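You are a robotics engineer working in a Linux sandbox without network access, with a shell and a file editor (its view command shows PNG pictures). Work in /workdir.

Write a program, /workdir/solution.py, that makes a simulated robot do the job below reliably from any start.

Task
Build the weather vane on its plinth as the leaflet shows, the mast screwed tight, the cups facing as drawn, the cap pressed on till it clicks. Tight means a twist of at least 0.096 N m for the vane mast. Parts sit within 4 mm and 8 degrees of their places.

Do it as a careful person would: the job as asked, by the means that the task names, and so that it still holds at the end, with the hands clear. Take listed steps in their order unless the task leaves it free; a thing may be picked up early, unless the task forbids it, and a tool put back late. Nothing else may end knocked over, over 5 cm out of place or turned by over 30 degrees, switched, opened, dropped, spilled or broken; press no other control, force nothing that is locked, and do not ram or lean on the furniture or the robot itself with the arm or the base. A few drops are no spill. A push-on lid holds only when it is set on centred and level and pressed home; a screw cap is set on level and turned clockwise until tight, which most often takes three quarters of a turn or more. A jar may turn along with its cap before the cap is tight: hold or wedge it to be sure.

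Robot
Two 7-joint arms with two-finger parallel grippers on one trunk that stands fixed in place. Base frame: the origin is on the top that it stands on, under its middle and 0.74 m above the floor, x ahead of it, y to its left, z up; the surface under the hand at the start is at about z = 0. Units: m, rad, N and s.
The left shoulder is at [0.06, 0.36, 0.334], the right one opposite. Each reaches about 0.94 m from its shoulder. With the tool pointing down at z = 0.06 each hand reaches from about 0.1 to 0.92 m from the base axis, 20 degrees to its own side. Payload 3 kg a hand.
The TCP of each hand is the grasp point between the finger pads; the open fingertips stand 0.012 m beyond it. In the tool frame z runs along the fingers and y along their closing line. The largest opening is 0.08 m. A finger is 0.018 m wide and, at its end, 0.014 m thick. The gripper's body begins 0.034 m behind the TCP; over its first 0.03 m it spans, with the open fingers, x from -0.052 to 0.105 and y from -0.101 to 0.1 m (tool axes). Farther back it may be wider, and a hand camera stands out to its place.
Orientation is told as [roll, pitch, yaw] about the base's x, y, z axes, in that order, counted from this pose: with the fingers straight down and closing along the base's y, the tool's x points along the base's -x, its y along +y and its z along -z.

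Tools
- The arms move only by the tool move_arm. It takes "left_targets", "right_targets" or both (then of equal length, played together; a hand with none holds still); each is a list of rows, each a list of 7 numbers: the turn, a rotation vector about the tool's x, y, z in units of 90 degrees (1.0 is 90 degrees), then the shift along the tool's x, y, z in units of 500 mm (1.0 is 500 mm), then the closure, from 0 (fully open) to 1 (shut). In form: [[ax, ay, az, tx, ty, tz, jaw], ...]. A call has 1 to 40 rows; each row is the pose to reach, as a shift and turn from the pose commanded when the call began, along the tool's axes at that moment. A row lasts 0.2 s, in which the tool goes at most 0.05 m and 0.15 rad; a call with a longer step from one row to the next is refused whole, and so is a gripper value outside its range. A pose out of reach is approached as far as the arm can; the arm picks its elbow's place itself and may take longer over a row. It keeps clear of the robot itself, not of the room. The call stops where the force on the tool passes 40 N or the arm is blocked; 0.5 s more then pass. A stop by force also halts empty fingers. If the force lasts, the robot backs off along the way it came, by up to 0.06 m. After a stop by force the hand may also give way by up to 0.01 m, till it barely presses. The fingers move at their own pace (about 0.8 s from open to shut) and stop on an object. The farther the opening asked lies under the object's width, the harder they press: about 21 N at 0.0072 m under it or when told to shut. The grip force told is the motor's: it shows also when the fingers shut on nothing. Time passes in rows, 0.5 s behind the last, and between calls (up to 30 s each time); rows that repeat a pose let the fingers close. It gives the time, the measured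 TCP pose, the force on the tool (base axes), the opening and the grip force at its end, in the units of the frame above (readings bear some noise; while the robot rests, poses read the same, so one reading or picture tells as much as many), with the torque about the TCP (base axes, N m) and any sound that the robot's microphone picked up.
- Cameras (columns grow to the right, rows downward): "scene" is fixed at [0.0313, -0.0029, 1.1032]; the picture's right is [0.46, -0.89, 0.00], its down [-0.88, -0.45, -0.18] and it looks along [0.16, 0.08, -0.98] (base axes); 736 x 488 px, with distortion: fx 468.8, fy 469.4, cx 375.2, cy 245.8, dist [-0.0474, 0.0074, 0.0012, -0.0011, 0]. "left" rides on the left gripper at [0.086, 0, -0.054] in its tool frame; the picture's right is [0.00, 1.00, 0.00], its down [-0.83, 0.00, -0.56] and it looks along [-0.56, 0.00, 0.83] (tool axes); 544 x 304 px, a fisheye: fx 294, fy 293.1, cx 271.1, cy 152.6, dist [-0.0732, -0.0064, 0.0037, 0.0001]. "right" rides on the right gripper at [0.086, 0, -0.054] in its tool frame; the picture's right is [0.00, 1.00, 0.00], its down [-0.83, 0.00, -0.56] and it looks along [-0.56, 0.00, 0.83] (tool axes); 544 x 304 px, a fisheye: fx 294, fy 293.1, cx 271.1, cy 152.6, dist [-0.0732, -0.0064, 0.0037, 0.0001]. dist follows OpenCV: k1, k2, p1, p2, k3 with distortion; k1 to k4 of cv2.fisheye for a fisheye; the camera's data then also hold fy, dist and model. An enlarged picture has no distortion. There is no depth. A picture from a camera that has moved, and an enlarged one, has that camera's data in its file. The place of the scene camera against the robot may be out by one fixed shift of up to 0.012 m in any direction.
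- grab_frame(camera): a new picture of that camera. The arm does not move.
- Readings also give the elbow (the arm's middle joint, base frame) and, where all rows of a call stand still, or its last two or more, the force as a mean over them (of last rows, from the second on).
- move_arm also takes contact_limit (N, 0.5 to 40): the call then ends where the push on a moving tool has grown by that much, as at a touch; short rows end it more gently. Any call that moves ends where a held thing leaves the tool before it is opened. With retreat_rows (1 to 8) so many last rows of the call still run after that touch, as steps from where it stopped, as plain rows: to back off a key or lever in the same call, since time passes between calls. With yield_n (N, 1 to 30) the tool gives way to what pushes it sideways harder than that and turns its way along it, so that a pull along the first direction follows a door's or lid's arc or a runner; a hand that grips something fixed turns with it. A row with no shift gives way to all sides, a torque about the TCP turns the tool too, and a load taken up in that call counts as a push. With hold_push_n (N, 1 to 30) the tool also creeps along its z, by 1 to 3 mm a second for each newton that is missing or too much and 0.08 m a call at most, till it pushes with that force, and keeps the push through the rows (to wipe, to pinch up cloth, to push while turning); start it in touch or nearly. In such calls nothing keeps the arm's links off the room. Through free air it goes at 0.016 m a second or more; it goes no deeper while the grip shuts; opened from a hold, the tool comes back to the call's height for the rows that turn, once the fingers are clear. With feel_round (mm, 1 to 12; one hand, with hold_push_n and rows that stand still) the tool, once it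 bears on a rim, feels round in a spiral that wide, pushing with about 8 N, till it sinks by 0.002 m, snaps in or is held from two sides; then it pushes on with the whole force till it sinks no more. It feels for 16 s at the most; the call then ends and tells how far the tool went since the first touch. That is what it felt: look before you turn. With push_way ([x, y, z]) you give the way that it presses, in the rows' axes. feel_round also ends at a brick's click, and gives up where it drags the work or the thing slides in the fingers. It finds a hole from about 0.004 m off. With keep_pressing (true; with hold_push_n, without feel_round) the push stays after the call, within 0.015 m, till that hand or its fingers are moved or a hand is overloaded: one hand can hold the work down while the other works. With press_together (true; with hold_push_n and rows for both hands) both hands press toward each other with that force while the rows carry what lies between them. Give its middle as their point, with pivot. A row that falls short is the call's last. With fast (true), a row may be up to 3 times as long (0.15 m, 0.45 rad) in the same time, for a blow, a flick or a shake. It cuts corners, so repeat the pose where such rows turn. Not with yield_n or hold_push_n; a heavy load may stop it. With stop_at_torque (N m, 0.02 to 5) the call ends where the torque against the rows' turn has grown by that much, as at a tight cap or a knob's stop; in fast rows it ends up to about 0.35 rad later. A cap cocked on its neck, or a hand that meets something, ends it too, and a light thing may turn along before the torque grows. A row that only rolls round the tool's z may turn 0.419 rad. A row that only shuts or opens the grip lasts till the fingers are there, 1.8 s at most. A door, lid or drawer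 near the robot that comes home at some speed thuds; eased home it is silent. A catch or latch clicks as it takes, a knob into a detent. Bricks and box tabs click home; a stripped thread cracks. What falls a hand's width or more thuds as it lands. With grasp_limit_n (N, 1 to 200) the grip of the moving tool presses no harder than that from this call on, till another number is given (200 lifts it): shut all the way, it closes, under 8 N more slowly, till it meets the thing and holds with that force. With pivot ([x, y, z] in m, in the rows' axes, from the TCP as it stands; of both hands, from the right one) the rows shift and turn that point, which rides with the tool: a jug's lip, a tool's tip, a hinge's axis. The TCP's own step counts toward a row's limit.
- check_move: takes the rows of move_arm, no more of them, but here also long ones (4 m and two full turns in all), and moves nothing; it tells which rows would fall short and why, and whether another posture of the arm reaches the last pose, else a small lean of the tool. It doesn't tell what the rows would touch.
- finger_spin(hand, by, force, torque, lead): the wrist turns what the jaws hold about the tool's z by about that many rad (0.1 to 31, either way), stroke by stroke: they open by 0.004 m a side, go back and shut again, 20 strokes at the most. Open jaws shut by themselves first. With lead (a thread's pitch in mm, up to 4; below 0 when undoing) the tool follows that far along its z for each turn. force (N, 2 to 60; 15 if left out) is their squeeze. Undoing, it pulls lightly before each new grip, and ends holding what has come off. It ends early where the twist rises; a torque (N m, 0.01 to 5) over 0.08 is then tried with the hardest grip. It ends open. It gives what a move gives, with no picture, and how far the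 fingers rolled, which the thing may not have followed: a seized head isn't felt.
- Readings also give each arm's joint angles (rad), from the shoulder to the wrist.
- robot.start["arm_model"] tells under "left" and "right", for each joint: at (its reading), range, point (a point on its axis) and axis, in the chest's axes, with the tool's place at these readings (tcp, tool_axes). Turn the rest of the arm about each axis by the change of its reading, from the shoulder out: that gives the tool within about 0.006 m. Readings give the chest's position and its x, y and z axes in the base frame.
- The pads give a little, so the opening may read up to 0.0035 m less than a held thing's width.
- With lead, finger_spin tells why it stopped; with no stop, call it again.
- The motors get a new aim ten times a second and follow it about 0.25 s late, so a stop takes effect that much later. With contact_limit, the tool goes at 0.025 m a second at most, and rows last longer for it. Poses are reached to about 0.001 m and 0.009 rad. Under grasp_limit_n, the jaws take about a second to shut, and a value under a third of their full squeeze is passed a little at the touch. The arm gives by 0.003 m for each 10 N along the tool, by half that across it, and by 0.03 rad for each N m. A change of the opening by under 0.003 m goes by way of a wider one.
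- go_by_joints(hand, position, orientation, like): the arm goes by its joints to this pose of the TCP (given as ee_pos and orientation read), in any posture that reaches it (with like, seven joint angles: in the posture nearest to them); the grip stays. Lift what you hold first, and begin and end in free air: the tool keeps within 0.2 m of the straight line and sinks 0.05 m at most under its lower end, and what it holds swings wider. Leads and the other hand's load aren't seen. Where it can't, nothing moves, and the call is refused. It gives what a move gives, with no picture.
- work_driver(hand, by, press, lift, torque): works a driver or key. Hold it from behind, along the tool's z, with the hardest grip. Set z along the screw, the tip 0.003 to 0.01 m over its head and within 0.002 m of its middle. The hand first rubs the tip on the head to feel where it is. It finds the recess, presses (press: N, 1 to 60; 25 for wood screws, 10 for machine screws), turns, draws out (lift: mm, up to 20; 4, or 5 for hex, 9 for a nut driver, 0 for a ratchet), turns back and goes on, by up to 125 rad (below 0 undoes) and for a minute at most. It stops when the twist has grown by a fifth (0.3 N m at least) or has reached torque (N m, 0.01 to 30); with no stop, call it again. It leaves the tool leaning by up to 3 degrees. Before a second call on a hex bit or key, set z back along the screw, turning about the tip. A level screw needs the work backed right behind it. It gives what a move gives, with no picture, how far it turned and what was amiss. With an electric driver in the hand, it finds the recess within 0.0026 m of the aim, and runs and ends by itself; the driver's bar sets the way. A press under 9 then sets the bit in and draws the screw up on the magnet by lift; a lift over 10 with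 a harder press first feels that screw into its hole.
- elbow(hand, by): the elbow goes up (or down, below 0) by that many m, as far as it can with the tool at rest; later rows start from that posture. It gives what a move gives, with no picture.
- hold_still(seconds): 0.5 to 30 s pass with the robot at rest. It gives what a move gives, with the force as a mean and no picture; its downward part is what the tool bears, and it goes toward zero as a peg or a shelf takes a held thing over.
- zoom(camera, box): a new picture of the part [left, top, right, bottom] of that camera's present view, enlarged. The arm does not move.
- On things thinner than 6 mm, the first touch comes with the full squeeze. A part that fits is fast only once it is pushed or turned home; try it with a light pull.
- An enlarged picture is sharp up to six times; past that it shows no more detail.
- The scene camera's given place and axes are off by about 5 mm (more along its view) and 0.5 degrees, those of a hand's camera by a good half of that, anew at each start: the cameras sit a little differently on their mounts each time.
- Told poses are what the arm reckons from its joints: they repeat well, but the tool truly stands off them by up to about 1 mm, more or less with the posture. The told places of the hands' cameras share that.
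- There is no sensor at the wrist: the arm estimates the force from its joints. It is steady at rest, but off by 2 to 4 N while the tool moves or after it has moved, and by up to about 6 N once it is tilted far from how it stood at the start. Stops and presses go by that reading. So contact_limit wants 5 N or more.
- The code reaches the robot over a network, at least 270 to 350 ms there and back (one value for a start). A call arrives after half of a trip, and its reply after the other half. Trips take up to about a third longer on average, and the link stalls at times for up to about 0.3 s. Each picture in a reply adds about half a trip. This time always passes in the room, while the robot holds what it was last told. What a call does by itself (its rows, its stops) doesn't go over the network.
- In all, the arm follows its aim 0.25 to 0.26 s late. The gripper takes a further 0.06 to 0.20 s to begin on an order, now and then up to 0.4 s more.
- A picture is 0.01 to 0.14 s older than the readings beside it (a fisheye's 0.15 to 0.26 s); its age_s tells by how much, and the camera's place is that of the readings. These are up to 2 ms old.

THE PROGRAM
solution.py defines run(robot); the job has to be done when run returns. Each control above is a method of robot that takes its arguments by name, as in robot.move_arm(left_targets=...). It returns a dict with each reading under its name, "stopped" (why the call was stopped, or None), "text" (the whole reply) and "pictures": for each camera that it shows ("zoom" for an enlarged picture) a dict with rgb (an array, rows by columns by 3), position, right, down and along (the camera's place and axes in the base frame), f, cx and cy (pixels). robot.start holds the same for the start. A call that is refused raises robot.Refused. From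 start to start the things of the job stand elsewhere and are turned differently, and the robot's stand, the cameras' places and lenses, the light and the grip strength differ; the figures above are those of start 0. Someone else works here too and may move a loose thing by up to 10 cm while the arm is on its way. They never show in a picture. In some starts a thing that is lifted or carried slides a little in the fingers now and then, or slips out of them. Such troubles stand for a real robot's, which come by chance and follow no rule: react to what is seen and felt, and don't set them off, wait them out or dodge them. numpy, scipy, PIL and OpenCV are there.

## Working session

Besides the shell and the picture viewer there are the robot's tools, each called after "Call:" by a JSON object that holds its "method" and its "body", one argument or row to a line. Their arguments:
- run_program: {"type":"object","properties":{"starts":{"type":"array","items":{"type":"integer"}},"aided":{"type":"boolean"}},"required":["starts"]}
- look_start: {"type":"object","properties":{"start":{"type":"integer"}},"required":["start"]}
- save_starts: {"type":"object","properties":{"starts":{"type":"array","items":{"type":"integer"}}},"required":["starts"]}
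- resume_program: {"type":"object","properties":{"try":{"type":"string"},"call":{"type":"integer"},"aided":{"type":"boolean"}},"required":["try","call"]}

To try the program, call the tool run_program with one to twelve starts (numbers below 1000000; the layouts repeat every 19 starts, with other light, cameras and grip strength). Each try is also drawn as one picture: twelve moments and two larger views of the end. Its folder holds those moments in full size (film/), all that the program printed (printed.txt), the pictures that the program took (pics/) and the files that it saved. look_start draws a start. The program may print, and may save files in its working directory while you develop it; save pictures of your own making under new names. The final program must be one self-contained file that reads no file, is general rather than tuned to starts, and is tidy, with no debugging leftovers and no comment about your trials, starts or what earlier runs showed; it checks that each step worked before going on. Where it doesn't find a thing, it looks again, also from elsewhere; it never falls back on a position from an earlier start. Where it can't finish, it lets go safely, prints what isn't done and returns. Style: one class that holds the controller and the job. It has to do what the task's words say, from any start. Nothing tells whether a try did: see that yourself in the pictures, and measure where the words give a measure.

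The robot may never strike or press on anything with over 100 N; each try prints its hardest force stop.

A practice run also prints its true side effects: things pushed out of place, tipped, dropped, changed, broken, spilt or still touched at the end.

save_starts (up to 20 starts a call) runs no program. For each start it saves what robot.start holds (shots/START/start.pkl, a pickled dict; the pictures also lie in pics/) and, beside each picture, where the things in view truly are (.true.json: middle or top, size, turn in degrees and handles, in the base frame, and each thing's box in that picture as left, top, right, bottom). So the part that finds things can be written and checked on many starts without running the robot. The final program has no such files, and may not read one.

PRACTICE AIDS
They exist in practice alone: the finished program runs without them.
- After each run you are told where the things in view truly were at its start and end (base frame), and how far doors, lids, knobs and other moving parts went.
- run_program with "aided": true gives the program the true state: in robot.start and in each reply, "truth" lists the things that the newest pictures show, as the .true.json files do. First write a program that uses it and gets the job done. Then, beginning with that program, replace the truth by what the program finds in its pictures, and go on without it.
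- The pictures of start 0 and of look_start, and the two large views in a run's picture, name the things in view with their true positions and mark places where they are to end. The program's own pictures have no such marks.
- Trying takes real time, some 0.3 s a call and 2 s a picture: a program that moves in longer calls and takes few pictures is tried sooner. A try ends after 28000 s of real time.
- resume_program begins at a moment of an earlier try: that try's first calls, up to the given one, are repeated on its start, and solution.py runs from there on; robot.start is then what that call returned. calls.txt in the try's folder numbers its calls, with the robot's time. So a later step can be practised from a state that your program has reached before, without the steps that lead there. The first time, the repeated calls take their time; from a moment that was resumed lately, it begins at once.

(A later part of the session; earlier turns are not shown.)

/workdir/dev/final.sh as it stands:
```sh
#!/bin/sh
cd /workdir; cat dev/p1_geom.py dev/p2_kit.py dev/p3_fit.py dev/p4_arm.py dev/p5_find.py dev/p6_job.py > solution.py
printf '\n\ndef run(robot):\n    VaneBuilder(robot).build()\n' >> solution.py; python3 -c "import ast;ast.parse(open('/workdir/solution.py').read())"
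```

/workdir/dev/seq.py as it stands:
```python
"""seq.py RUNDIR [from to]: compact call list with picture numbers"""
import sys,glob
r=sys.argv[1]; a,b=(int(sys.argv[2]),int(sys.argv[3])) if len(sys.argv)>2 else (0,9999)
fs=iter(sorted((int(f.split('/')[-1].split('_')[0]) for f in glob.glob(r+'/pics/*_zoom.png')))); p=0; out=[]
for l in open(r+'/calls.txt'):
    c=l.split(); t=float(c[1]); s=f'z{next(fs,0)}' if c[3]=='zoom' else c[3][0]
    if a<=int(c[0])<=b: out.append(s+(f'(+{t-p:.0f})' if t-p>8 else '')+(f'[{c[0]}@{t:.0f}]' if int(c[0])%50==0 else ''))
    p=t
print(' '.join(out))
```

Call:
{"method": "run_program", "body": {
  "starts": [116,117,118,110],
  "aided": true
}}

```text
start 116: the program ran to its end; ended at 1429 s after 685 calls; force stops 0; side effects: none; picture: runs/029_start116/film.png
truly, at the start (base frame, m): north tile middle [0.245, 0.315, 0.044], turned 0.0 degrees; east tile middle [0.245, 0.215, 0.044], turned 0.0 degrees; south tile middle [0.245, 0.365, 0.044], turned 0.0 degrees; west tile middle [0.245, 0.265, 0.044], turned 0.0 degrees; bearing bead middle [0.47, 0.12, 0.026], turned -90.0 degrees; arrow shaft middle [0.455, 0.305, 0.029], turned -90.0 degrees; arrow head middle [0.36, 0.223, 0.041], turned -90.0 degrees; tail fin middle [0.36, 0.365, 0.044], turned -90.0 degrees; spacer tube middle [0.47, 0.055, 0.04], turned -90.0 degrees; rotor cross middle [0.405, -0.245, 0.03], turned -45.0 degrees; wind cup middle [0.216, -0.284, 0.047], turned 38.0 degrees; wind cup middle [0.201, 0.005, 0.047], turned 158.0 degrees; wind cup middle [0.28, 0.155, 0.047], turned -54.0 degrees; wind cup middle [0.232, -0.36, 0.047], turned 88.0 degrees; vane mast middle [0.47, -0.09, 0.115], turned -90.0 degrees; spindle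 cap middle [0.47, -0.015, 0.028], turned -90.0 degrees
truly, at the end (base frame, m): north tile middle [0.358, 0.045, 0.056], turned 89.0 degrees; east tile middle [0.305, -0.008, 0.056], turned -1.0 degrees; south tile middle [0.252, 0.046, 0.056], turned 89.0 degrees; west tile middle [0.306, 0.098, 0.056], turned 0.0 degrees; bearing bead middle [0.305, 0.045, 0.135], turned -82.0 degrees; arrow shaft middle [0.305, 0.045, 0.152], turned -91.0 degrees; arrow head middle [0.303, -0.046, 0.169], turned -92.0 degrees; tail fin middle [0.307, 0.135, 0.172], turned -91.0 degrees; spacer tube middle [0.305, 0.045, 0.183], turned -32.0 degrees; rotor cross middle [0.305, 0.045, 0.215], turned -1.0 degrees; wind cup middle [0.303, -0.021, 0.232], turned -91.0 degrees; wind cup middle [0.239, 0.047, 0.232], turned 179.0 degrees; wind cup middle [0.371, 0.043, 0.232], turned -1.0 degrees; wind cup middle [0.307, 0.111, 0.232], turned 89.0 degrees; vane mast middle [0.305, 0.045, 0.14], turned -59.0 degrees; spindle cap middle [0.305, 0.045, 0.237], turned -34.0 degrees
Trying again, as the tile has slid in the fingers.
Trying again, as the cup is not where it was.
1341.2 move_arm 10 ['cap'] [np.float64(0.244), np.float64(0.4518)] []
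before press [([0.305, 0.045, 0.14], 0, [0.044, 0.236]), ([0.305, 0.045, 0.238], 0, [0.229, 0.247])]
1360.8 move_arm 14 [] [np.float64(0.2583), np.float64(0.4518)] ['heard: snap']
1366.5 move_arm 25 [] [np.float64(0.2582), np.float64(0.4517)] []
after press [([0.305, 0.045, 0.14], 0, [0.044, 0.236]), ([0.305, 0.045, 0.237], 0, [0.228, 0.246])]
The weather vane is built.
built [([0.305, 0.045, 0.14], 0, [0.044, 0.236]), ([0.305, 0.045, 0.237], 0, [0.228, 0.246])]
1406.4 move_arm 38 [] [np.float64(0.258), np.float64(0.5202)] []
after 38 [([0.305, 0.045, 0.14], 0, [0.044, 0.236]), ([0.305, 0.045, 0.237], 0, [0.228, 0.246])]
1423.7 move_arm 12 [] [np.float64(0.2475), np.float64(0.52)] []
pull rise mm 3.5 [1.2, -0.1, -4.8]
pulled [([0.305, 0.045, 0.143], 0, [0.047, 0.239]), ([0.304, 0.045, 0.24], 0, [0.231, 0.249])]

start 117: the program ran to its end; ended at 1542 s after 734 calls; force stops 0; side effects: none; picture: runs/029_start117/film.png
truly, at the start (base frame, m): north tile middle [0.245, 0.265, 0.044], turned 0.0 degrees; east tile middle [0.245, 0.165, 0.044], turned 0.0 degrees; south tile middle [0.245, 0.315, 0.044], turned 0.0 degrees; west tile middle [0.245, 0.215, 0.044], turned 0.0 degrees; bearing bead middle [0.47, 0.07, 0.026], turned -90.0 degrees; arrow shaft middle [0.455, 0.255, 0.029], turned -90.0 degrees; arrow head middle [0.36, 0.173, 0.041], turned -90.0 degrees; tail fin middle [0.36, 0.315, 0.044], turned -90.0 degrees; spacer tube middle [0.47, 0.005, 0.04], turned -90.0 degrees; rotor cross middle [0.405, -0.295, 0.03], turned -45.0 degrees; wind cup middle [0.426, -0.115, 0.047], turned 89.0 degrees; wind cup middle [0.417, 0.014, 0.047], turned -42.0 degrees; wind cup middle [0.206, -0.235, 0.047], turned -79.0 degrees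; wind cup middle [0.217, -0.406, 0.047], turned 170.0 degrees; vane mast middle [0.47, -0.14, 0.115], turned -90.0 degrees; spindle cap middle [0.47, -0.065, 0.028], turned -90.0 degrees
truly, at the end (base frame, m): north tile middle [0.358, -0.005, 0.056], turned -90.0 degrees; east tile middle [0.305, -0.058, 0.056], turned 0.0 degrees; south tile middle [0.253, -0.006, 0.056], turned -90.0 degrees; west tile middle [0.305, 0.047, 0.056], turned 0.0 degrees; bearing bead middle [0.305, -0.005, 0.135], turned -120.0 degrees; arrow shaft middle [0.306, -0.005, 0.152], turned 91.0 degrees; arrow head middle [0.307, -0.098, 0.169], turned -89.0 degrees; tail fin middle [0.305, 0.084, 0.172], turned -89.0 degrees; spacer tube middle [0.306, -0.005, 0.183], turned -120.0 degrees; rotor cross middle [0.306, -0.005, 0.215], turned 0.0 degrees; wind cup middle [0.305, -0.072, 0.232], turned -90.0 degrees; wind cup middle [0.371, -0.006, 0.232], turned 0.0 degrees; wind cup middle [0.306, 0.061, 0.232], turned 90.0 degrees; wind cup middle [0.239, -0.005, 0.232], turned 180.0 degrees; vane mast middle [0.305, -0.005, 0.14], turned -60.0 degrees; spindle cap middle [0.305, -0.005, 0.237], turned -35.0 degrees
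398.2 go_by_joints None ['tile'] [np.float64(0.1151), np.float64(0.137)] ['heard: thud']
Trying again, as the tile slipped out of the fingers.
Trying again, as the fingers missed the tile.
Trying again, as the cup sticks on its way in.
1450.0 move_arm 10 ['cap'] [np.float64(0.2452), np.float64(0.4442)] []
before press [([0.304, -0.005, 0.14], 0, [0.044, 0.236]), ([0.304, -0.005, 0.238], 0, [0.229, 0.247])]
1469.8 move_arm 14 [] [np.float64(0.2581), np.float64(0.4442)] ['heard: snap']
1476.0 move_arm 25 [] [np.float64(0.2583), np.float64(0.4442)] []
after press [([0.305, -0.005, 0.14], 0, [0.044, 0.236]), ([0.305, -0.005, 0.237], 0, [0.228, 0.246])]
The weather vane is built.
built [([0.305, -0.005, 0.14], 0, [0.044, 0.236]), ([0.305, -0.005, 0.237], 0, [0.228, 0.246])]
1518.7 move_arm 38 [] [np.float64(0.5199), np.float64(0.2582)] []
after 38 [([0.305, -0.004, 0.14], 0, [0.044, 0.236]), ([0.305, -0.004, 0.237], 0, [0.228, 0.246])]
1536.2 move_arm 12 [] [np.float64(0.5197), np.float64(0.2473)] []
pull rise mm 3.7 [0.9, 0.9, -6.3]
pulled [([0.305, -0.005, 0.143], 0, [0.047, 0.24]), ([0.304, -0.005, 0.241], 1, [0.231, 0.25])]

start 118: the program ran to its end; ended at 1521 s after 700 calls; force stops 0; side effects: none; picture: runs/029_start118/film.png
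truly, at the start (base frame, m): north tile middle [0.245, 0.265, 0.044], turned 0.0 degrees; east tile middle [0.245, 0.165, 0.044], turned 0.0 degrees; south tile middle [0.245, 0.315, 0.044], turned 0.0 degrees; west tile middle [0.245, 0.215, 0.044], turned 0.0 degrees; bearing bead middle [0.47, 0.07, 0.026], turned -90.0 degrees; arrow shaft middle [0.455, 0.255, 0.029], turned -90.0 degrees; arrow head middle [0.36, 0.173, 0.041], turned -90.0 degrees; tail fin middle [0.36, 0.315, 0.044], turned -90.0 degrees; spacer tube middle [0.47, 0.005, 0.04], turned -90.0 degrees; rotor cross middle [0.405, -0.295, 0.03], turned -45.0 degrees; wind cup middle [0.256, -0.263, 0.047], turned 61.0 degrees; wind cup middle [0.416, -0.069, 0.047], turned 64.0 degrees; wind cup middle [0.385, -0.148, 0.047], turned -138.0 degrees; wind cup middle [0.263, -0.334, 0.033], turned -7.0 degrees; vane mast middle [0.47, -0.14, 0.115], turned -90.0 degrees; spindle cap middle [0.47, -0.065, 0.028], turned -90.0 degrees
truly, at the end (base frame, m): north tile middle [0.358, -0.006, 0.056], turned -90.0 degrees; east tile middle [0.305, -0.058, 0.056], turned 0.0 degrees; south tile middle [0.252, -0.005, 0.056], turned -91.0 degrees; west tile middle [0.305, 0.048, 0.056], turned -1.0 degrees; bearing bead middle [0.305, -0.005, 0.136], turned -153.0 degrees; arrow shaft middle [0.441, 0.324, 0.03], turned -92.0 degrees; arrow head middle [0.444, 0.137, 0.04], turned -143.0 degrees; tail fin middle [0.309, 0.246, 0.041], turned 120.0 degrees; spacer tube middle [0.47, 0.005, 0.04], turned -90.0 degrees; rotor cross middle [0.405, -0.295, 0.03], turned -45.0 degrees; wind cup middle [0.256, -0.263, 0.047], turned 61.0 degrees; wind cup middle [0.416, -0.069, 0.047], turned 64.0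 degrees; wind cup middle [0.385, -0.148, 0.047], turned -138.0 degrees; wind cup middle [0.313, -0.375, 0.033], turned 54.0 degrees; vane mast middle [0.305, -0.005, 0.14], turned -57.0 degrees; spindle cap middle [0.303, 0.357, 0.028], turned -104.0 degrees
Trying again, as the shaft slipped out of the fingers.
Trying again, as no part of it can be reached.
Trying again, as no part of it can be reached.
Trying again, as no part of it can be reached.
Stopped, as no part of it can be reached.
Not done: the wood shaft, the blue fin, the red head, the black spacer, the wood cross, the white cup, the white cup, the white cup, the red cup, the black cap.
built [([0.305, -0.005, 0.14], 0, [0.044, 0.236]), ([0.302, 0.356, 0.028], 0, [0.019, 0.037])]
after 38 [([0.305, -0.005, 0.14], 0, [0.044, 0.236]), ([0.302, 0.356, 0.028], 0, [0.019, 0.037])]
pull rise mm 4.1 [0.5, 1.0, -1.3]
pulled [([0.305, -0.005, 0.14], 0, [0.044, 0.236]), ([0.302, 0.357, 0.032], 0, [0.023, 0.041])]

start 110: the program ran to its end; ended at 1459 s after 696 calls; force stops 0; side effects: none; picture: runs/029_start110/film.png
truly, at the start (base frame, m): north tile middle [0.245, 0.265, 0.044], turned 0.0 degrees; east tile middle [0.245, 0.165, 0.044], turned 0.0 degrees; south tile middle [0.245, 0.315, 0.044], turned 0.0 degrees; west tile middle [0.245, 0.215, 0.044], turned 0.0 degrees; bearing bead middle [0.47, 0.07, 0.026], turned -90.0 degrees; arrow shaft middle [0.455, 0.255, 0.029], turned -90.0 degrees; arrow head middle [0.36, 0.173, 0.041], turned -90.0 degrees; tail fin middle [0.36, 0.315, 0.044], turned -90.0 degrees; spacer tube middle [0.47, 0.005, 0.04], turned -90.0 degrees; rotor cross middle [0.405, -0.295, 0.03], turned -45.0 degrees; wind cup middle [0.317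, -0.155, 0.047], turned -179.0 degrees; wind cup middle [0.383, -0.126, 0.047], turned 55.0 degrees; wind cup middle [0.204, -0.244, 0.047], turned -25.0 degrees; wind cup middle [0.196, -0.311, 0.047], turned 167.0 degrees; vane mast middle [0.47, -0.14, 0.115], turned -90.0 degrees; spindle cap middle [0.47, -0.065, 0.028], turned -90.0 degrees
truly, at the end (base frame, m): north tile middle [0.358, -0.005, 0.056], turned -90.0 degrees; south tile middle [0.253, -0.006, 0.056], turned -90.0 degrees; west tile middle [0.302, 0.048, 0.063], turned 178.0 degrees; bearing bead middle [0.305, -0.005, 0.135], turned -49.0 degrees; arrow shaft middle [0.305, -0.005, 0.152], turned 90.0 degrees; arrow head middle [0.306, -0.097, 0.169], turned -89.0 degrees; tail fin middle [0.305, 0.084, 0.172], turned -89.0 degrees; spacer tube middle [0.305, -0.005, 0.183], turned -60.0 degrees; rotor cross middle [0.305, -0.005, 0.215], turned 0.0 degrees; wind cup middle [0.305, -0.071, 0.232], turned -90.0 degrees; wind cup middle [0.239, -0.005, 0.232], turned 180.0 degrees; wind cup middle [0.306, 0.061, 0.232], turned 90.0 degrees; wind cup middle [0.371, -0.006, 0.232], turned -1.0 degrees; vane mast middle [0.305, -0.005, 0.14], turned -59.0 degrees; spindle cap middle [0.305, -0.005, 0.237], turned -116.0 degrees; compass plinth middle [0.305, -0.005, 0.037], turned -90.0 degrees
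Trying again, as the tile slipped out of the fingers.
Trying again, as the tile sticks on its way in.
1364.4 move_arm 10 ['cap'] [np.float64(0.2455), np.float64(0.4475)] []
before press [([0.305, -0.005, 0.14], 0, [0.044, 0.236]), ([0.305, -0.005, 0.238], 0, [0.229, 0.247])]
1386.7 move_arm 14 [] [np.float64(0.2584), np.float64(0.5197)] ['heard: snap']
1392.6 move_arm 25 [] [np.float64(0.2583), np.float64(0.5197)] []
after press [([0.305, -0.005, 0.14], 0, [0.044, 0.236]), ([0.305, -0.005, 0.237], 0, [0.228, 0.246])]
The weather vane is built.
built [([0.305, -0.005, 0.14], 0, [0.044, 0.236]), ([0.305, -0.005, 0.237], 0, [0.228, 0.246])]
1435.1 move_arm 38 [] [np.float64(0.5198), np.float64(0.2583)] []
after 38 [([0.305, -0.005, 0.14], 0, [0.044, 0.236]), ([0.305, -0.005, 0.237], 0, [0.228, 0.246])]
1452.6 move_arm 12 [] [np.float64(0.5198), np.float64(0.2476)] []
pull rise mm 3.3 [-1.3, 1.1, -3.6]
pulled [([0.306, -0.005, 0.143], 0, [0.047, 0.239]), ([0.306, -0.006, 0.24], 0, [0.231, 0.249])]
```

```bash
cd /workdir && sh dev/final.sh; ls runs/029_start110/film runs/029_start118/film; python3 dev/seq.py runs/029_start110 | cut -c1-2600; echo; python3 dev/seq.py runs/029_start118 | cut -c1-3500
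```

```text
runs/029_start110/film:
00_0s.png
01_85s.png
02_131s.png
03_184s.png
04_318s.png
05_441s.png
06_568s.png
07_791s.png
08_975s.png
09_1342s.png
10_1421s.png
11_1459s.png

runs/029_start118/film:
00_0s.png
01_72s.png
02_144s.png
03_193s.png
04_294s.png
05_396s.png
06_549s.png
07_709s.png
08_877s.png
09_1091s.png
10_1475s.png
11_1521s.png
g g z3 z4 z6 z7 z8 z9 z10 z11 z12 z13 g(+32) g z17 z18 z19 z20 z21 z22 g(+25) z26 g z28 g g z32 g g z36 g(+21) m g g g z44 m m m z49 g g g z54 m m m m m z61[50@141] g g m g z67 m m m z72 g m g g z78 z79 m z82 z83 m z85 z86 m z88 z89 m m z93 z94 m g z97 m f(+62) f(+45) m m g m g z109 m m m m m m m m m m[100@343] m m m m m m m m g z132 z133 m g g z138 m m m z142 g g g g z148 z149 m z151 z152 m z154 z155 m z157 z158 m z160 z161 m m z165 z166 m g g z170 m m m m m[150@439] g g z179 z180 z181 z182 z183 z184 g(+9) g z187 z188 z189 z190 z191 z192 g(+20) z195 g g z198 g(+8) z200 g z202 m g g z207 m m m z211 g g z214 m m m m m z220 g m g g z226 m m m[200@550] z230 g g g g z235 z236 m z239 z240 m z242 z243 m z245 z246 m z248 z249 m z251 z252 m z254 g g g g z260 z261 m z263 z264 m z266 z267 m z269 z270 m m z273 z274 g m g g g z281 z282[250@641] z283 z284 z285 z286 g(+9) g z289 z290 z291 z292 z293 z294 g(+18) g z298 g g z301 m(+10) g z304 m m m z308 g g g g(+12) z314 z315 m z317 z318 m z320 z321 m z323 z324 m m z327 z328 g g g m g g[300@762] z336 m m m z340 g g g m g z346 z347 m z350 z351 m z353 z354 m z356 z357 m m z360 z361 m g g z365 m m m z369 g g g g m g z377 z378 m z380 z381 m z383 z384 m z386 z387[350@855] m m z390 z391 m g g g z396 m m m z401 g g g z405 z406 m z408 z409 m z411 z412 m z414 z415 m m z418 z419 m g g z423 m m m z428 g g g z432 z433 m z435 z436 m z438 z439[400@942] m z441 z442 m m z445 z446 g g m g g z452 m m m z456 g g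 g m g z463 z464 m z466 z467 m z469 z470 m z472 z473 m z475 z476 m z478 z479 m z481 z482 m m z485 z486 g m g g[450@1024] z491 m m m z496 g g g z500 z501 m z503 z504 m z506 z507 m z509 z510 m m z513 z514 m g g z518 m m m z522 g g g z527 z528 m z530 z531 m z533 z534 m z536 z537 m m z540 z541 g[500@1108] m g g z546 m m m z550 g m g z554 z555 m z557 z558 m z561 z562 m z564 z565 m m m z569 z570 m g g g g z576 m m m z580 g g g g g z586 z587 m z589 z590 m z592 z593[550@1200] m z596 z597 m m z600 z601 g m g g z606 m m m z610 g g g z614 z615 m z617 z618 m z620 z621 m z623 z624 m z626 z627 m m z630 z631 m g g z636 m m m z640 g g g m g[600@1296] z646 z647 m z649 z650 m z652 z653 m z655 z656 m z658 z659 m m z662 z663 g g m g g z669 m m m z673 g g m g z679 z680 m z682 z683 m z685 z686 m z688 z689 m m z692 z693 g g m[650@1378] g z698 m m m m m m m m z707 g m g g z712 z713 z714 z715 z716 z717 g g g g g m g z725 m m m m m m g m g z735 m m m g m m m

g g z3 z4 z5 z7 z8 z9 z10 z11 z12 z13 g(+32) g z17 z18 z19 z20 z21 z22 g(+21) z25 g z28 g z30 g g z34 m(+32) g g g z41 m m m z46 g g g z51 m m m m m z58 m(+13) g[50@164] g z63 m m m z68 g z70 m m m m m z77 m g g z82 m m m z86 g g g g z92 z93 m z95 z96 m z99 z100 m z102 z103 m m z106 z107 m g z111 m f(+62) f(+38) m m g[100@340] g m g g z124 m m m m m m m m m m m m m m m m m g z146 z147 g g m g z152 m m m z157 g g g m g(+9) z163 z164 m z167 z168 m z170 z171 m z173 z174[150@449] m m z177 z178 m g g g z183 m m m z188 g g g z192 z193 m z195 z196 m z198 z199 m z201 z202 m m z206 z207 m g z210 m m m z214 g g g g(+11) g g z222 z223 m z225 z226 m[200@534] z228 z229 m z231 z232 m m z235 z236 g m g g g z243 m m m z247 g g g g z252 z253 m z255 z256 m z259 z260 m z262 z263 m m z266 z267 m g z270 m m m z274 g g g g z280[250@613] z281 m z283 z284 m z286 z287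 m z289 z290 m m z293 z294 m g g z298 m m m z303 g m g g g z309 z310 z311 z312 z313 z314 g g z317 z318 z319 z320 z321 z322 g(+33) z325 g z327 m g z330 m m[300@726] m z334 g z336 m m m m m z342 g m g z347 m m m z351 g z353 m m m m m z359 m g z362 m m m z366 g z368 m m m m m z375 g g m g z380 m m m z384[350@812] g z386 m m m m m z392 m g z395 m m m z400 g z402 m m m m m z408 m g z411 m m m z415 g z417 m m m m m z423 g m g g z429 m m m z433 g z435 m[400@899] m m m m z441 m g z444 m m m z448 g z451 m m m m m z457 g g m g z462 m m m z466 g g z469 m m m m m z475 g m g g z481 m m m z485 g z487 m[450@992] m m m m z493 g g m g z498 m m m z502 g z504 m m m m m z511 m g z514 m m m z518 g z520 m m m m m z526 m g m g z531 z532 z533 z534 z535 z536 g(+25) g z540[500@1093] z541 z542 z543 z544 z545 g(+16) z547 g z549 g(+9) m g g z554 m m m z558 g z560 m m m m m z567 m g z570 m m m z574 g z576 m m m m m z582 m g z585 m m m z589 g z591[550@1201] m m m m m z598 g g m g z603 m m m z607 g z609 m m m m m z615 g m g g z620 m m m z624 g z626 m m m m m z633 m g z636 m m m z640 g z642 m[600@1296] m m m m z648 m g z651 m m m z655 g g z658 m m m m m z664 m g m g g z671 z672 z673 z674 z675 z676 g g z679 z680 z681 z682 z683 z684 g(+20) z686 g z688 g(+13) g z691 z692 z693 z694[650@1403] z695 z696 g g z699 z700 z701 z702 z703 z705 g(+14) g z708 z709 z710 z711 z712 z713 g(+23) z715 g z717 g g g g g m g g z726 m m m m m m g g g m g z738 m m m g m m m[700@1521]
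```

View /workdir/runs/029_start110/film.png

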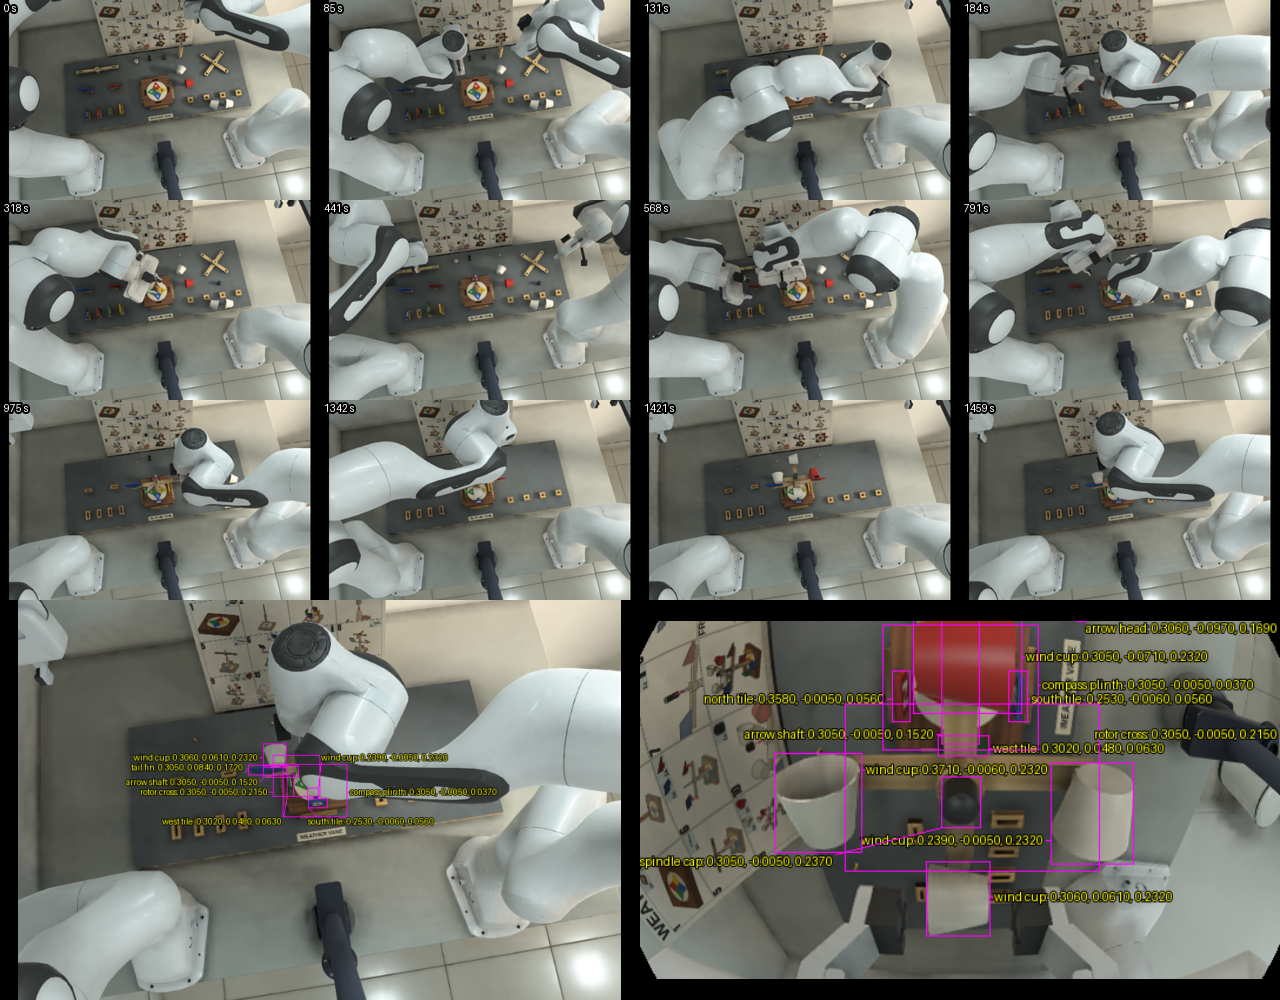

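```bash
cd /workdir && cat dev/mont.py; ls runs/029_start110/pics | grep -E "^(2[2-7][0-9])_" | grep png | tr '\n' ' '; P=runs/029_start110/pics; python3 dev/mont.py /tmp/m.png 6 260 1 $(for n in 230 235 236 239 240 242 243 245 246 248 249 251 252 254 260 261 263 264 266 267 269 270 273 274; do ls $P/${n}_*.png; done)
```

```text
import sys
from PIL import Image, ImageDraw
# usage: mont.py out cols size rot files...
out,cols,size,rot=sys.argv[1],int(sys.argv[2]),int(sys.argv[3]),int(sys.argv[4]); fs=sys.argv[5:]
ims=[Image.open(f).convert('RGB').rotate(rot) for f in fs]
h=int(size*max(i.height/i.width for i in ims))
W=Image.new('RGB',(cols*size,h*((len(fs)+cols-1)//cols)))
for i,(f,im) in enumerate(zip(fs,ims)):
    im=im.resize((size,int(size*im.height/im.width)),Image.LANCZOS); ImageDraw.Draw(im).text((3,3),f.split('/')[-1],fill=(255,255,0))
    W.paste(im,((i%cols)*size,(i//cols)*h))
W.save(out)
220_zoom.png 226_zoom.png 230_zoom.png 235_zoom.png 236_zoom.png 239_zoom.png 240_zoom.png 242_zoom.png 243_zoom.png 245_zoom.png 246_zoom.png 248_zoom.png 249_zoom.png 251_zoom.png 252_zoom.png 254_zoom.png 260_zoom.png 261_zoom.png 263_zoom.png 264_zoom.png 266_zoom.png 267_zoom.png 269_zoom.png 270_zoom.png 273_zoom.png 274_zoom.png 
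```

View /tmp/m.png

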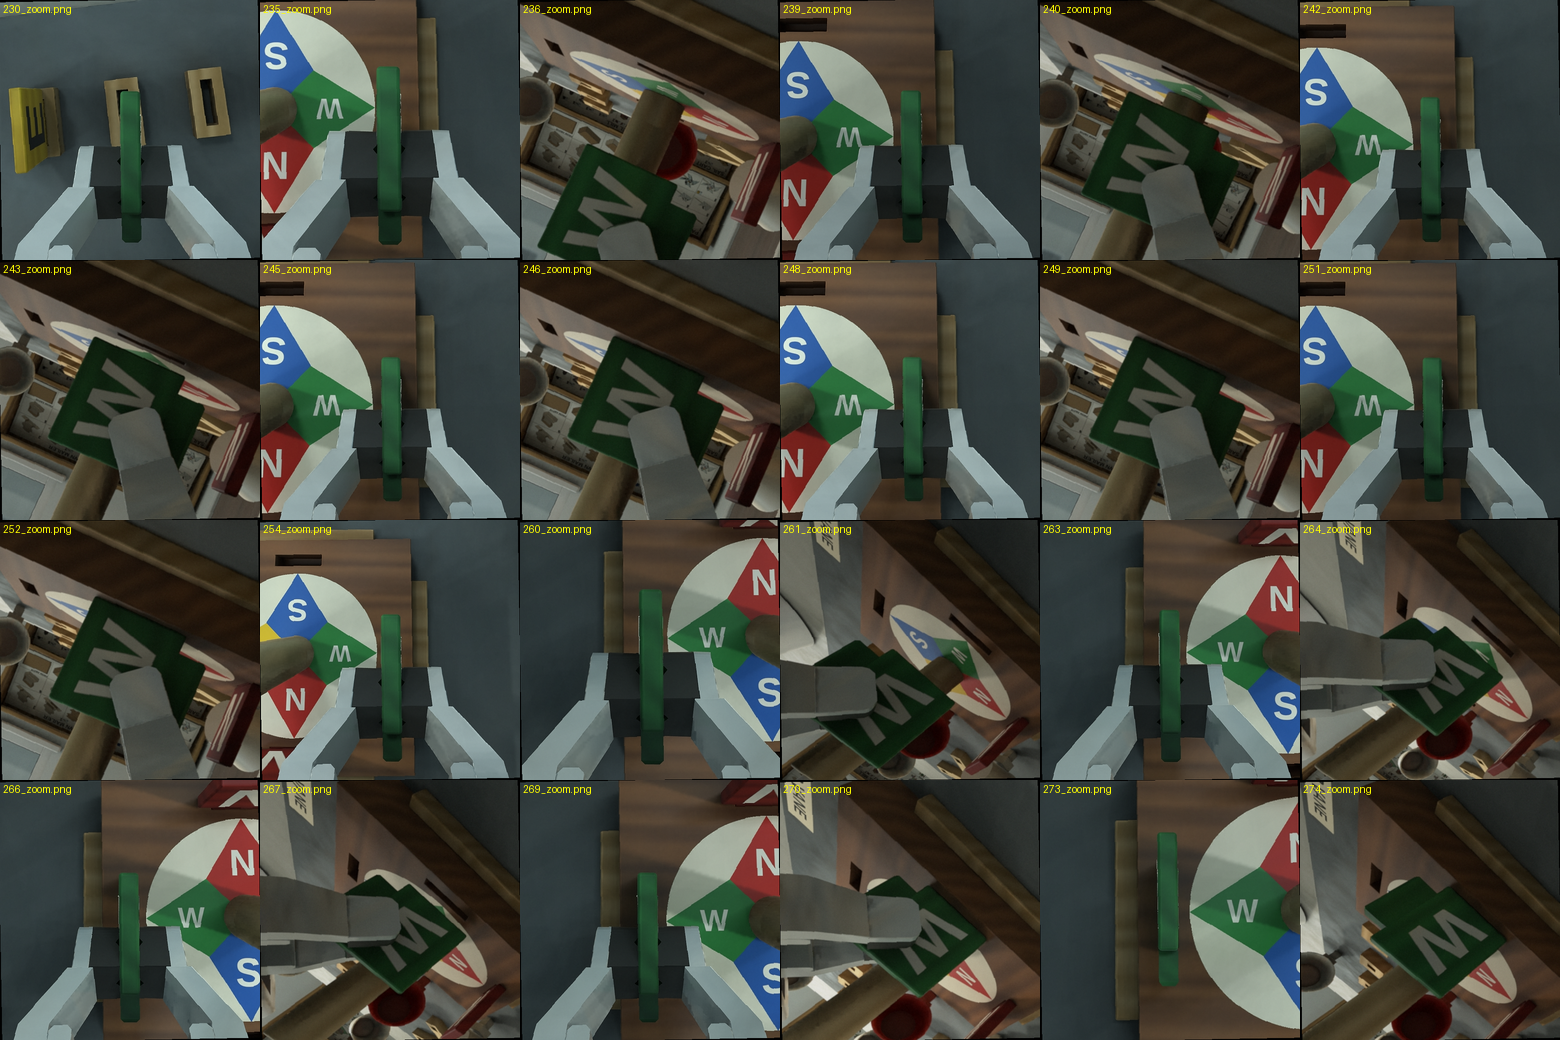

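```bash
cd /workdir && P=runs/029_start110/pics; python3 dev/mont.py /tmp/m.png 5 310 0 $(for n in 170 195 198 200 202 207 211 214 220 226 230 236 274 298 301; do ls $P/${n}_*.png; done); grep -n "tile" dev/p2_kit.py; sed -n 903,1000p dev/p6_job.py
```

```text
83:        'tile': part_model(
    def hand_models(self):
        return [Record(model=hand_model(round(hand.opening / MM)), T=hand.T) for hand in self.hands]

    def inspect(self, hand, thing, leeways):
        """Measures a thing with one hand's camera, and tells whether it was recognised."""
        view = self.look(hand, apply(thing.T, thing.model.middle), thing.model.radius + 0.012)
        return self.accept(self.measure([view], thing, leeways))

    def watch(self, hand, part):
        """Measures a part and the thing that it goes onto with both cameras; tells whether the part was recognised.

        What is already built there serves first to bring the free hand's picture into line with the other one.
        """
        centre = apply(self.place(part.seat), Z * (min(self.height(part), part.seat.entry) + 8 * MM))
        views = [self.look(h, centre, 0.045) for h in (hand, hand.other)]
        marks = [other for other in self.known(part) if other.built and other.spins
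                 and other.seat.base is part.seat.base and norm(other.T[:3, 3] - centre) < 0.05] + [part.seat.base]
        lower, outcomes = [], []
        for mark, firmness in zip(marks, (1, 4)):
            views[1].slack = PARALLAX / firmness
            lower.append(self.measure(views, mark, SWAYING if mark.spins else FIXED))
            if self.accept(lower[-1]):
                views = lower[-1].views
        for firmness in 2, 6:
            views[1].slack = PARALLAX / firmness
            upper = self.measure(views, part, HELD if hand.load else SEATED)
            upper.views[1].slack = PARALLAX
            outcomes.append([Record(**vars(trial)) for trial in lower] + [upper])
            fit(upper.views, outcomes[-1], self.hand_models() + self.known(part, *marks), search=False)
            if min(outcomes[-1][0].match, upper.match) > 0.85:
                break
        best = max(outcomes, key=lambda trials: sum(trial.match for trial in trials))
        return [self.accept(trial) for trial in best][-1]

    def measure(self, views, thing, leeways):
        """The best fit of a thing's model near its expected pose; the search is widened while the fit is poor."""
        trials, best = self.trials(thing, leeways), None
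        leeway = trials[0].slack
        for trial in trials:
            if best and best.score > 0.93 - 2.6 * trial.handicap:
                break
            trial.views = [Record(**vars(view)) for view in views]
            fit(trial.views, [trial], self.hand_models() + self.known(thing))
            trial.score, trial.slack = trial.match - trial.handicap, leeway
            best = best if best and best.score >= trial.score else trial
        return best

    def trials(self, thing, leeways):
        """The poses from which to fit a thing's model, the likeliest first."""
        holder = next((hand for hand in self.hands if hand.load is thing), None)
        T = self.unloaded(thing) if leeways is FIXED or leeways is SWAYING else thing.T
        m = showing(thing.model, T) if leeways is RESTING else thing.model
        pivot, axes, firmness, slid = m.middle, np.eye(3), 1, []
        if holder:
            pad, line, across = apply(holder.T, Z * 3 * MM), holder.T[:3, 1], holder.T[:3, 0]
            if holder.square:  # the pads keep the part's upright square to the closing line
                across, firmness = unit(np.cross(line, T[:3, 2])), (1, 1, 1, 1, 1, 5)
                T = twisted(T, np.append(np.zeros(3), across * (line @ T[:3, 2])), pad)
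            pivot, axes = apply(inv(T), pad), np.stack([line, np.cross(across, line), across], 1)
            slid = [(twisted(T, np.append(-Z * drop, line * turn), pad), leeways[-1], 0.12) for drop, turn in SLIDES]
        return [Record(thing=thing, holder=holder, model=m, pivot=pivot, axes=axes, T=start, slack=leeway / firmness,
                       handicap=handicap)
                for start, leeway, handicap in [(T, leeway, 0.04 * k) for k, leeway in enumerate(leeways)] + slid]

    def accept(self, trial):
        """Takes a fitted pose as the thing's own if enough of its edges were found."""
        if trial.match > 0.5:
            self.carry(trial.thing, trial.T)
            if trial.holder:
                trial.holder.grasp = inv(trial.holder.T) @ trial.T
        return trial.match > 0.5

    def unloaded(self, thing):
        """The pose of a built thing when nothing presses on it: level on its seat."""
        home = thing.T if thing is self.plinth else self.place(thing.seat)
        return yawed(heading((home if thing.name == 'mast' else thing.T)[:3, 0]), home[:3, 3])

    def carry(self, base, T):
        """Gives a thing a new pose; all that is built on it goes along."""
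        for part in self.parts:
            if part.built and part.seat.base is base:
                self.carry(part, T @ inv(base.T) @ part.T)
        base.T = T

    def post_watcher(self, option):
        """Brings the free hand's camera to where it sees the part's seat from the side."""
        hand, watcher, part = option.hand, option.hand.other, option.part
        self.open(watcher, 0.08)
        target = apply(self.place(part.seat), Z * (part.seat.entry - part.model.peg + 4 * MM))
        holding = shifted(option.T, Z * part.seat.entry)
        screens = [Record(model=hand_model(round(hand.opening / MM)), T=holding)] + self.known(part, part.seat.base)
        first_sight = unit((apply(holding, hand.mount[:3, 3]) - target) * (1, 1, 0))
        balls = [self.robot_balls(hand, q) for q in (*option.postures, hand.q)]
        self.view_from_aside(watcher, target, screens, balls,
                             lambda sights: 3 * (sights @ first_sight) ** 2 + 3 * (sights[:, 2] + 0.35) ** 2)

    def view_from_aside(self, hand, target, screens, balls, dislike):
        """Takes a hand to a free place from which its camera sees the target, if there is one."""
```

View /tmp/m.png

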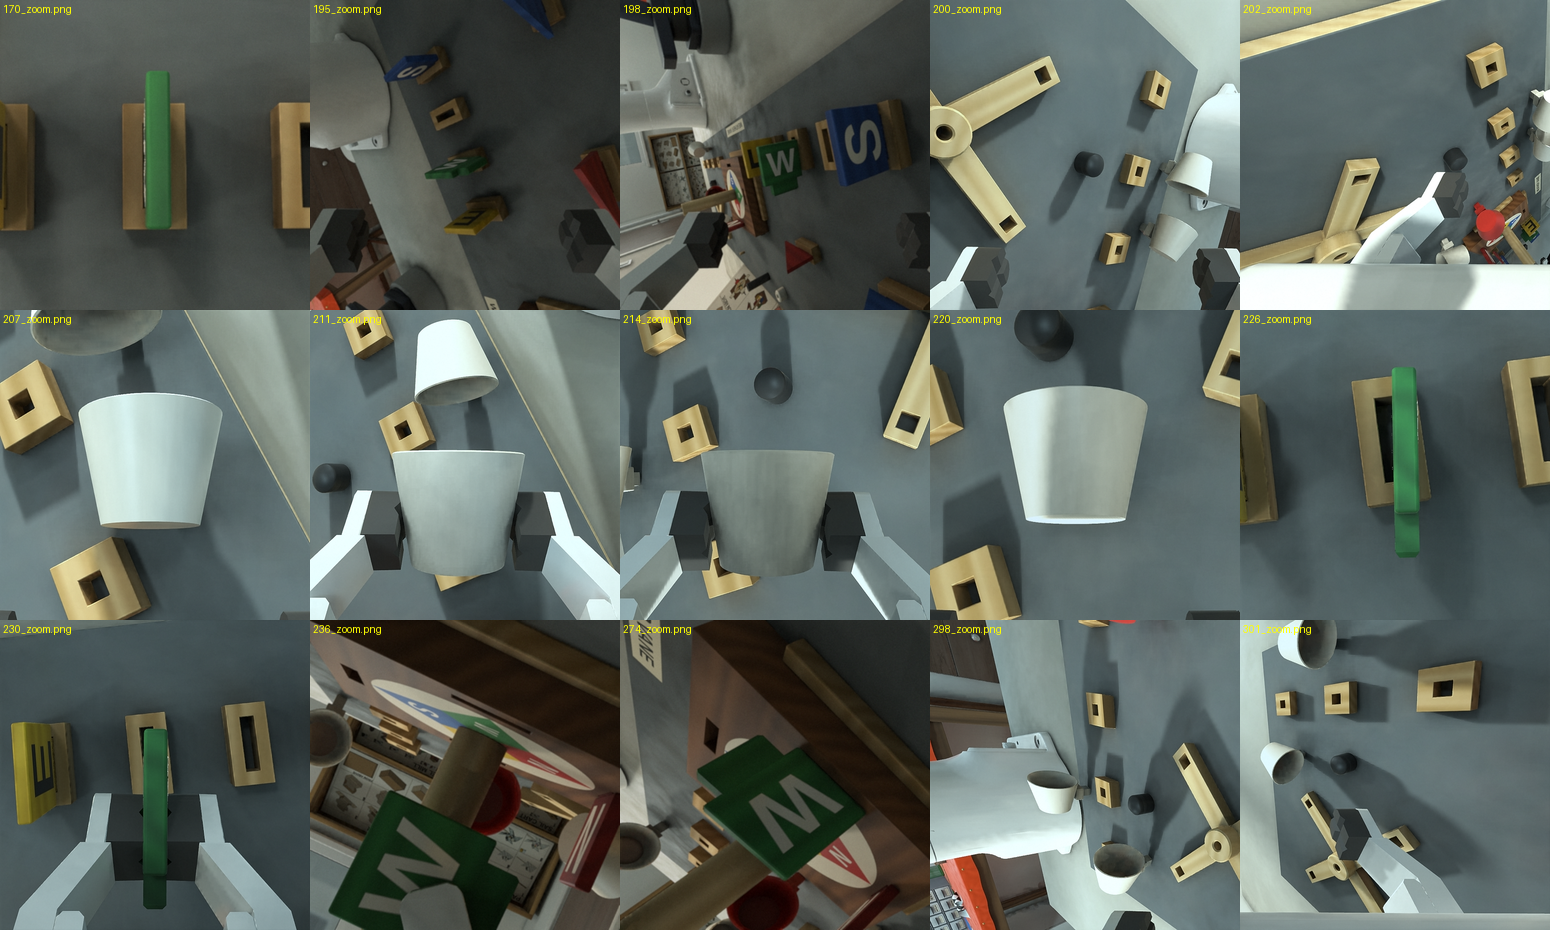

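```bash
cd /workdir && P=runs/029_start118/pics; python3 dev/mont.py /tmp/m.png 4 390 0 $(for n in 298 303 325 327 547 549 686 688 715 717 309 310; do ls $P/${n}_*.png; done); sed -n 455,620p dev/p6_job.py
```

```text
    def plan(self, part, seat, balls, spare=4.5 * MM):
        """The best pair of a way to take the part and a way to bring it to the seat with that same grip."""
        chains = []
        for hand in self.hands:
            pickings = self.pickings(hand, part, part.model.grips, balls)
            usable = [grip for grip in part.model.grips if any(option.grip is grip for option in pickings)]
            settings = self.settings(hand, part, usable, seat, balls, spare)
            chains += [[first, then] for first in pickings for then in settings if then.grip is first.grip]
        return self.cheapest(chains)

    def plan_held(self, hand, seat):
        held = Record(T=inv(hand.grasp), width=hand.opening, cost=0.0)
        options = self.settings(hand, hand.load, [held], seat, self.surroundings(hand.load), 1.5 * MM)
        return (self.cheapest([[option] for option in options]) or [None])[0]

    def plan_aside(self, part, anyhow=False):
        """A way to move a part to a spot where it will be handy, or just to any free spot."""
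        balls = self.surroundings(part)
        pickings = [[option] for hand in self.hands for option in self.pickings(hand, part, part.model.grips, balls)]
        if not self.cheapest(pickings):
            return None
        for spot in self.spots(part, anyhow):
            plan = self.plan(part, spot, balls)
            if plan:
                part.spot = spot
                return plan
        return None

    def plan_sweep(self, mast):
        """A way to take the mast by its post from which the hand can swing clockwise round it."""
        chains, balls = [], self.surroundings(mast)
        post = [grip for turn in (0, SWEEP / 2) for grip in grips([(0, 0, 72)], rot(Z * turn) @ Y, 20, leans=HALF)]
        for hand in self.hands:
            options = self.pickings(hand, mast, post, balls)
            for first in options:
                turned = [yawed(-SWEEP * share)[:3, :3] @ first.T[:3, :3] for share in (0, 0.5, 1)]
                chain = [option for R in turned for option in options
                         if np.abs(option.T[:3, :3] - R).max() < 0.05 and norm(option.q - first.q) < 1.0]
                chains += [chain] * (len(chain) == 3)
        plan = self.cheapest(chains)
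        if not plan:
            raise RuntimeError('there is no room to tighten the mast')
        plan[0].postures = np.vstack([option.postures for option in plan])
        return plan[0]

    def will_be_handy(self, part, T):
        """Whether the part, lying at T, can be taken to its seat when its turn comes."""
        turn = next(k for k, step in enumerate(self.steps) if among(part, step))
        before = [other for step in self.steps[:turn] for other in step if not other.built]
        ghosts = [as_balls(apply(self.place(other.seat), other.model.points))
                  for other in before + self.steps[turn] if other is not part]
        plan = self.plan(Record(model=part.model, T=T), part.seat,
                         np.concatenate([self.surroundings(part, *before), *ghosts]))
        return bool(plan) and sum(option.cost for option in plan) < 9

    def spots(self, part, anyhow=False, makeshifts=()):
        """Free places on the board where the part will be handy, the roomiest first.

        It rests no less upright there than now, unless makeshifts are given: directions of it that are to point down.
        """
        if part.spot:
            yield part.spot
        m, things = part.model, np.concatenate([apply(thing.T, thing.model.points) for thing in self.known(part)])
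        others = np.concatenate([things, self.fixtures[:, :3]])[:, :2]
        merit = (cdist(self.free[:, :2], things[:, :2]).min(1).clip(max=m.radius + 0.06)
                 + 0.6 * cdist(self.free[:, :2], others).min(1).clip(max=m.radius + 0.025)
                 + 0.7 * norm(self.free - self.plinth.T[:3, 3]).clip(max=0.26)
                 - 0.1 * norm(self.free - part.T[:3, 3]) + self.random.normal(0, 0.008, len(self.free)))
        rests = makeshifts or [rest for rest in m.rests if rest[2] < min(0.9, 0.2 - part.T[2, 2])]
        for rest in itertools.islice(itertools.cycle(rests), min(40, len(self.free))):
            place, turn = self.free[merit.argmax()], rot(Z * self.random.uniform(-PI, PI)) @ aligning(rest, -Z)
            merit -= 0.02 * np.exp(-norm(self.free - place) / 0.04)
            T = pose(place - turn @ m.middle - Z * ((m.corners - m.middle) @ turn[2]).min(), turn)
            if cdist(apply(T, m.points)[:, :2], others).min() > 0.01 and (anyhow or self.will_be_handy(part, T)):
                yield Record(base=self.board, local=inv(self.board.T) @ T, entry=0.02, rough=bool(makeshifts))

    def pickings(self, hand, part, grips_, balls):
        """The ways in which the hand reaches the part where it lies."""
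        options = []
        for grip, same in itertools.product(grips_, part.model.same):
            T, opening = part.T @ same @ grip.T, min(0.08, grip.width + 0.018)
            rise = max(0, MM - self.headroom(T, hand_model(round(opening / MM)).boxes)) if T[2, 2] < 0.1 else np.inf
            if (rise < 3 * MM and abs(part.T[2, 1]) > 0.9) if grip.flat else rise < 8 * MM:
                T = shifted(T, Z * rise)
                options.append(Record(grip=grip, T=T, start=shifted(T, -APPROACH * T[:3, 2]), opening=opening,
                                      seat=None, own=part.T, spare=2.5 * MM,
                                      cost=grip.cost + grip.doubt + 1 + T[2, 2] + 150 * rise))
        return self.in_reach(hand, part, options, balls)

    def settings(self, hand, part, grips_, seat, balls, spare):
        """The ways in which the hand reaches a seat with the part, with so much room to spare."""
        options, goal = [], self.goal(seat)
        for grip, same in itertools.product(grips_, part.model.same):
            T, opening = goal @ same @ grip.T, min(0.08, grip.width + 0.012)
            if T[2, 2] < 0.2 and (grip.cost < RESCUE or seat.base is self.board):
                rise = max(0, MM - self.headroom(T, hand_model(round(opening / MM)).boxes))
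                T = shifted(T, Z * rise)
                options.append(Record(grip=grip, T=T, start=shifted(T, Z * (seat.entry + 0.025)), opening=opening,
                                      seat=seat, same=same, own=shifted(goal, Z * rise), spare=spare,
                                      cost=1 + T[2, 2] + (150 * rise if rise < 8 * MM or seat.rough else np.inf)))
        return self.in_reach(hand, part, options, balls)

    def in_reach(self, hand, part, options, balls):
        if not options:
            return []
        starts, start_costs = inverse(hand.arm, [option.start for option in options])
        ends, end_costs = inverse(hand.arm, [option.T for option in options], starts)
        balls = np.concatenate([balls, self.robot_balls(hand.other, hand.other.rest_q)])
        for option, start, end, cost in zip(options, starts, ends, np.maximum(start_costs, end_costs)):
            option.hand, option.part, option.start_q, option.q, option.balls = hand, part, start, end, balls
            option.checks = [self.arm_risk, self.hand_risk]
            option.cost += cost + 0.02 * norm(start - hand.q) ** 2 + 3 * max(0, -0.06 - hand.side * option.T[1, 3])
            failures = [norm(end - q) < 0.5 for other, q in self.failures if other is hand]
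            option.cost += 0.4 * len(failures) + 2 * sum(failures) ** 3 + (np.inf if norm(end - start) > 0.8 else 0)
        return [option for option in options if option.cost < 50]

    @staticmethod
    def cheapest(chains):
        """The chain of options with the least cost.  Risks add to the cost and are only worked out where needed."""
        queue = sorted((sum(option.cost for option in chain), k) for k, chain in enumerate(chains))
        while queue:
            bound, k = heapq.heappop(queue)
            option = max(chains[k], key=lambda option: len(option.checks))
            if sum(option.cost for option in chains[k]) <= bound:
                if not option.checks:
                    return chains[k]
                option.cost += option.checks.pop()(option)
            total = sum(option.cost for option in chains[k])
            if np.isfinite(total):
                heapq.heappush(queue, (total, k))
        return None

    @staticmethod
    def hand_risk(option):
        """How near the hand comes to other things.  Where the spindle is in its way, the part slides the last bit."""
        T, boxes, option.drop = option.T, hand_model(round(option.opening / MM)).boxes, 0.0
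        balls = option.balls[norm(option.balls[:, :3] - apply(T, -0.09 * Z)) < 0.21 + option.balls[:, 3]]
        top = option.seat.entry + 0.025 if option.seat else 0.05
        if option.seat:
            drops = np.arange(0, max(MM, option.seat.entry - 0.025), 4 * MM)
            first = bisect.bisect(drops, False, key=lambda drop: box_gap(shifted(T, Z * drop), boxes, balls) > 5 * MM)
            option.drop = drops[min(first, len(drops) - 1)]
        own, T = shifted(option.own, Z * option.drop), shifted(T, Z * option.drop)
        retreat = [shifted(T, -back * T[:3, 2]) for back in (0, 0.015, 0.035, APPROACH)]
        option.path = [shifted(T, Z * rise) for rise in np.linspace(0, top - option.drop, 3)] + retreat[1:]
        gap = 1
        for step in option.path:
            gap = min(gap, box_gap(step, boxes, balls))
            if gap < option.spare:
                return np.inf
        own, rough = as_balls(apply(own, option.part.model.points)), option.seat and option.seat.rough
        if not rough and any(box_gap(step, boxes, own) < 0.7 * MM for step in retreat):
            return np.inf
        return 2 * max(0, 1 - gap / 0.012) ** 2 + 15 * option.drop

    def arm_risk(self, option):
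        option.postures, costs = inverse(option.hand.arm, [option.path[k] for k in (0, 2, -1)], option.q)
        gaps = self.gaps(option.hand, option.postures, hand_model(round(option.opening / MM)).boxes, option.balls)
        return 0 if np.isfinite(costs).all() and gaps.min() > min(option.spare, 2.5 * MM) else np.inf

    def headroom(self, T, boxes):
        """How high some boxes that ride with the tool are above the ground."""
        corners = apply(T, boxes[:, :1] + boxes[:, 1:] * CORNERS)
        return (corners[..., 2] - self.ground(corners)).min()

    def known(self, *left_out):
```

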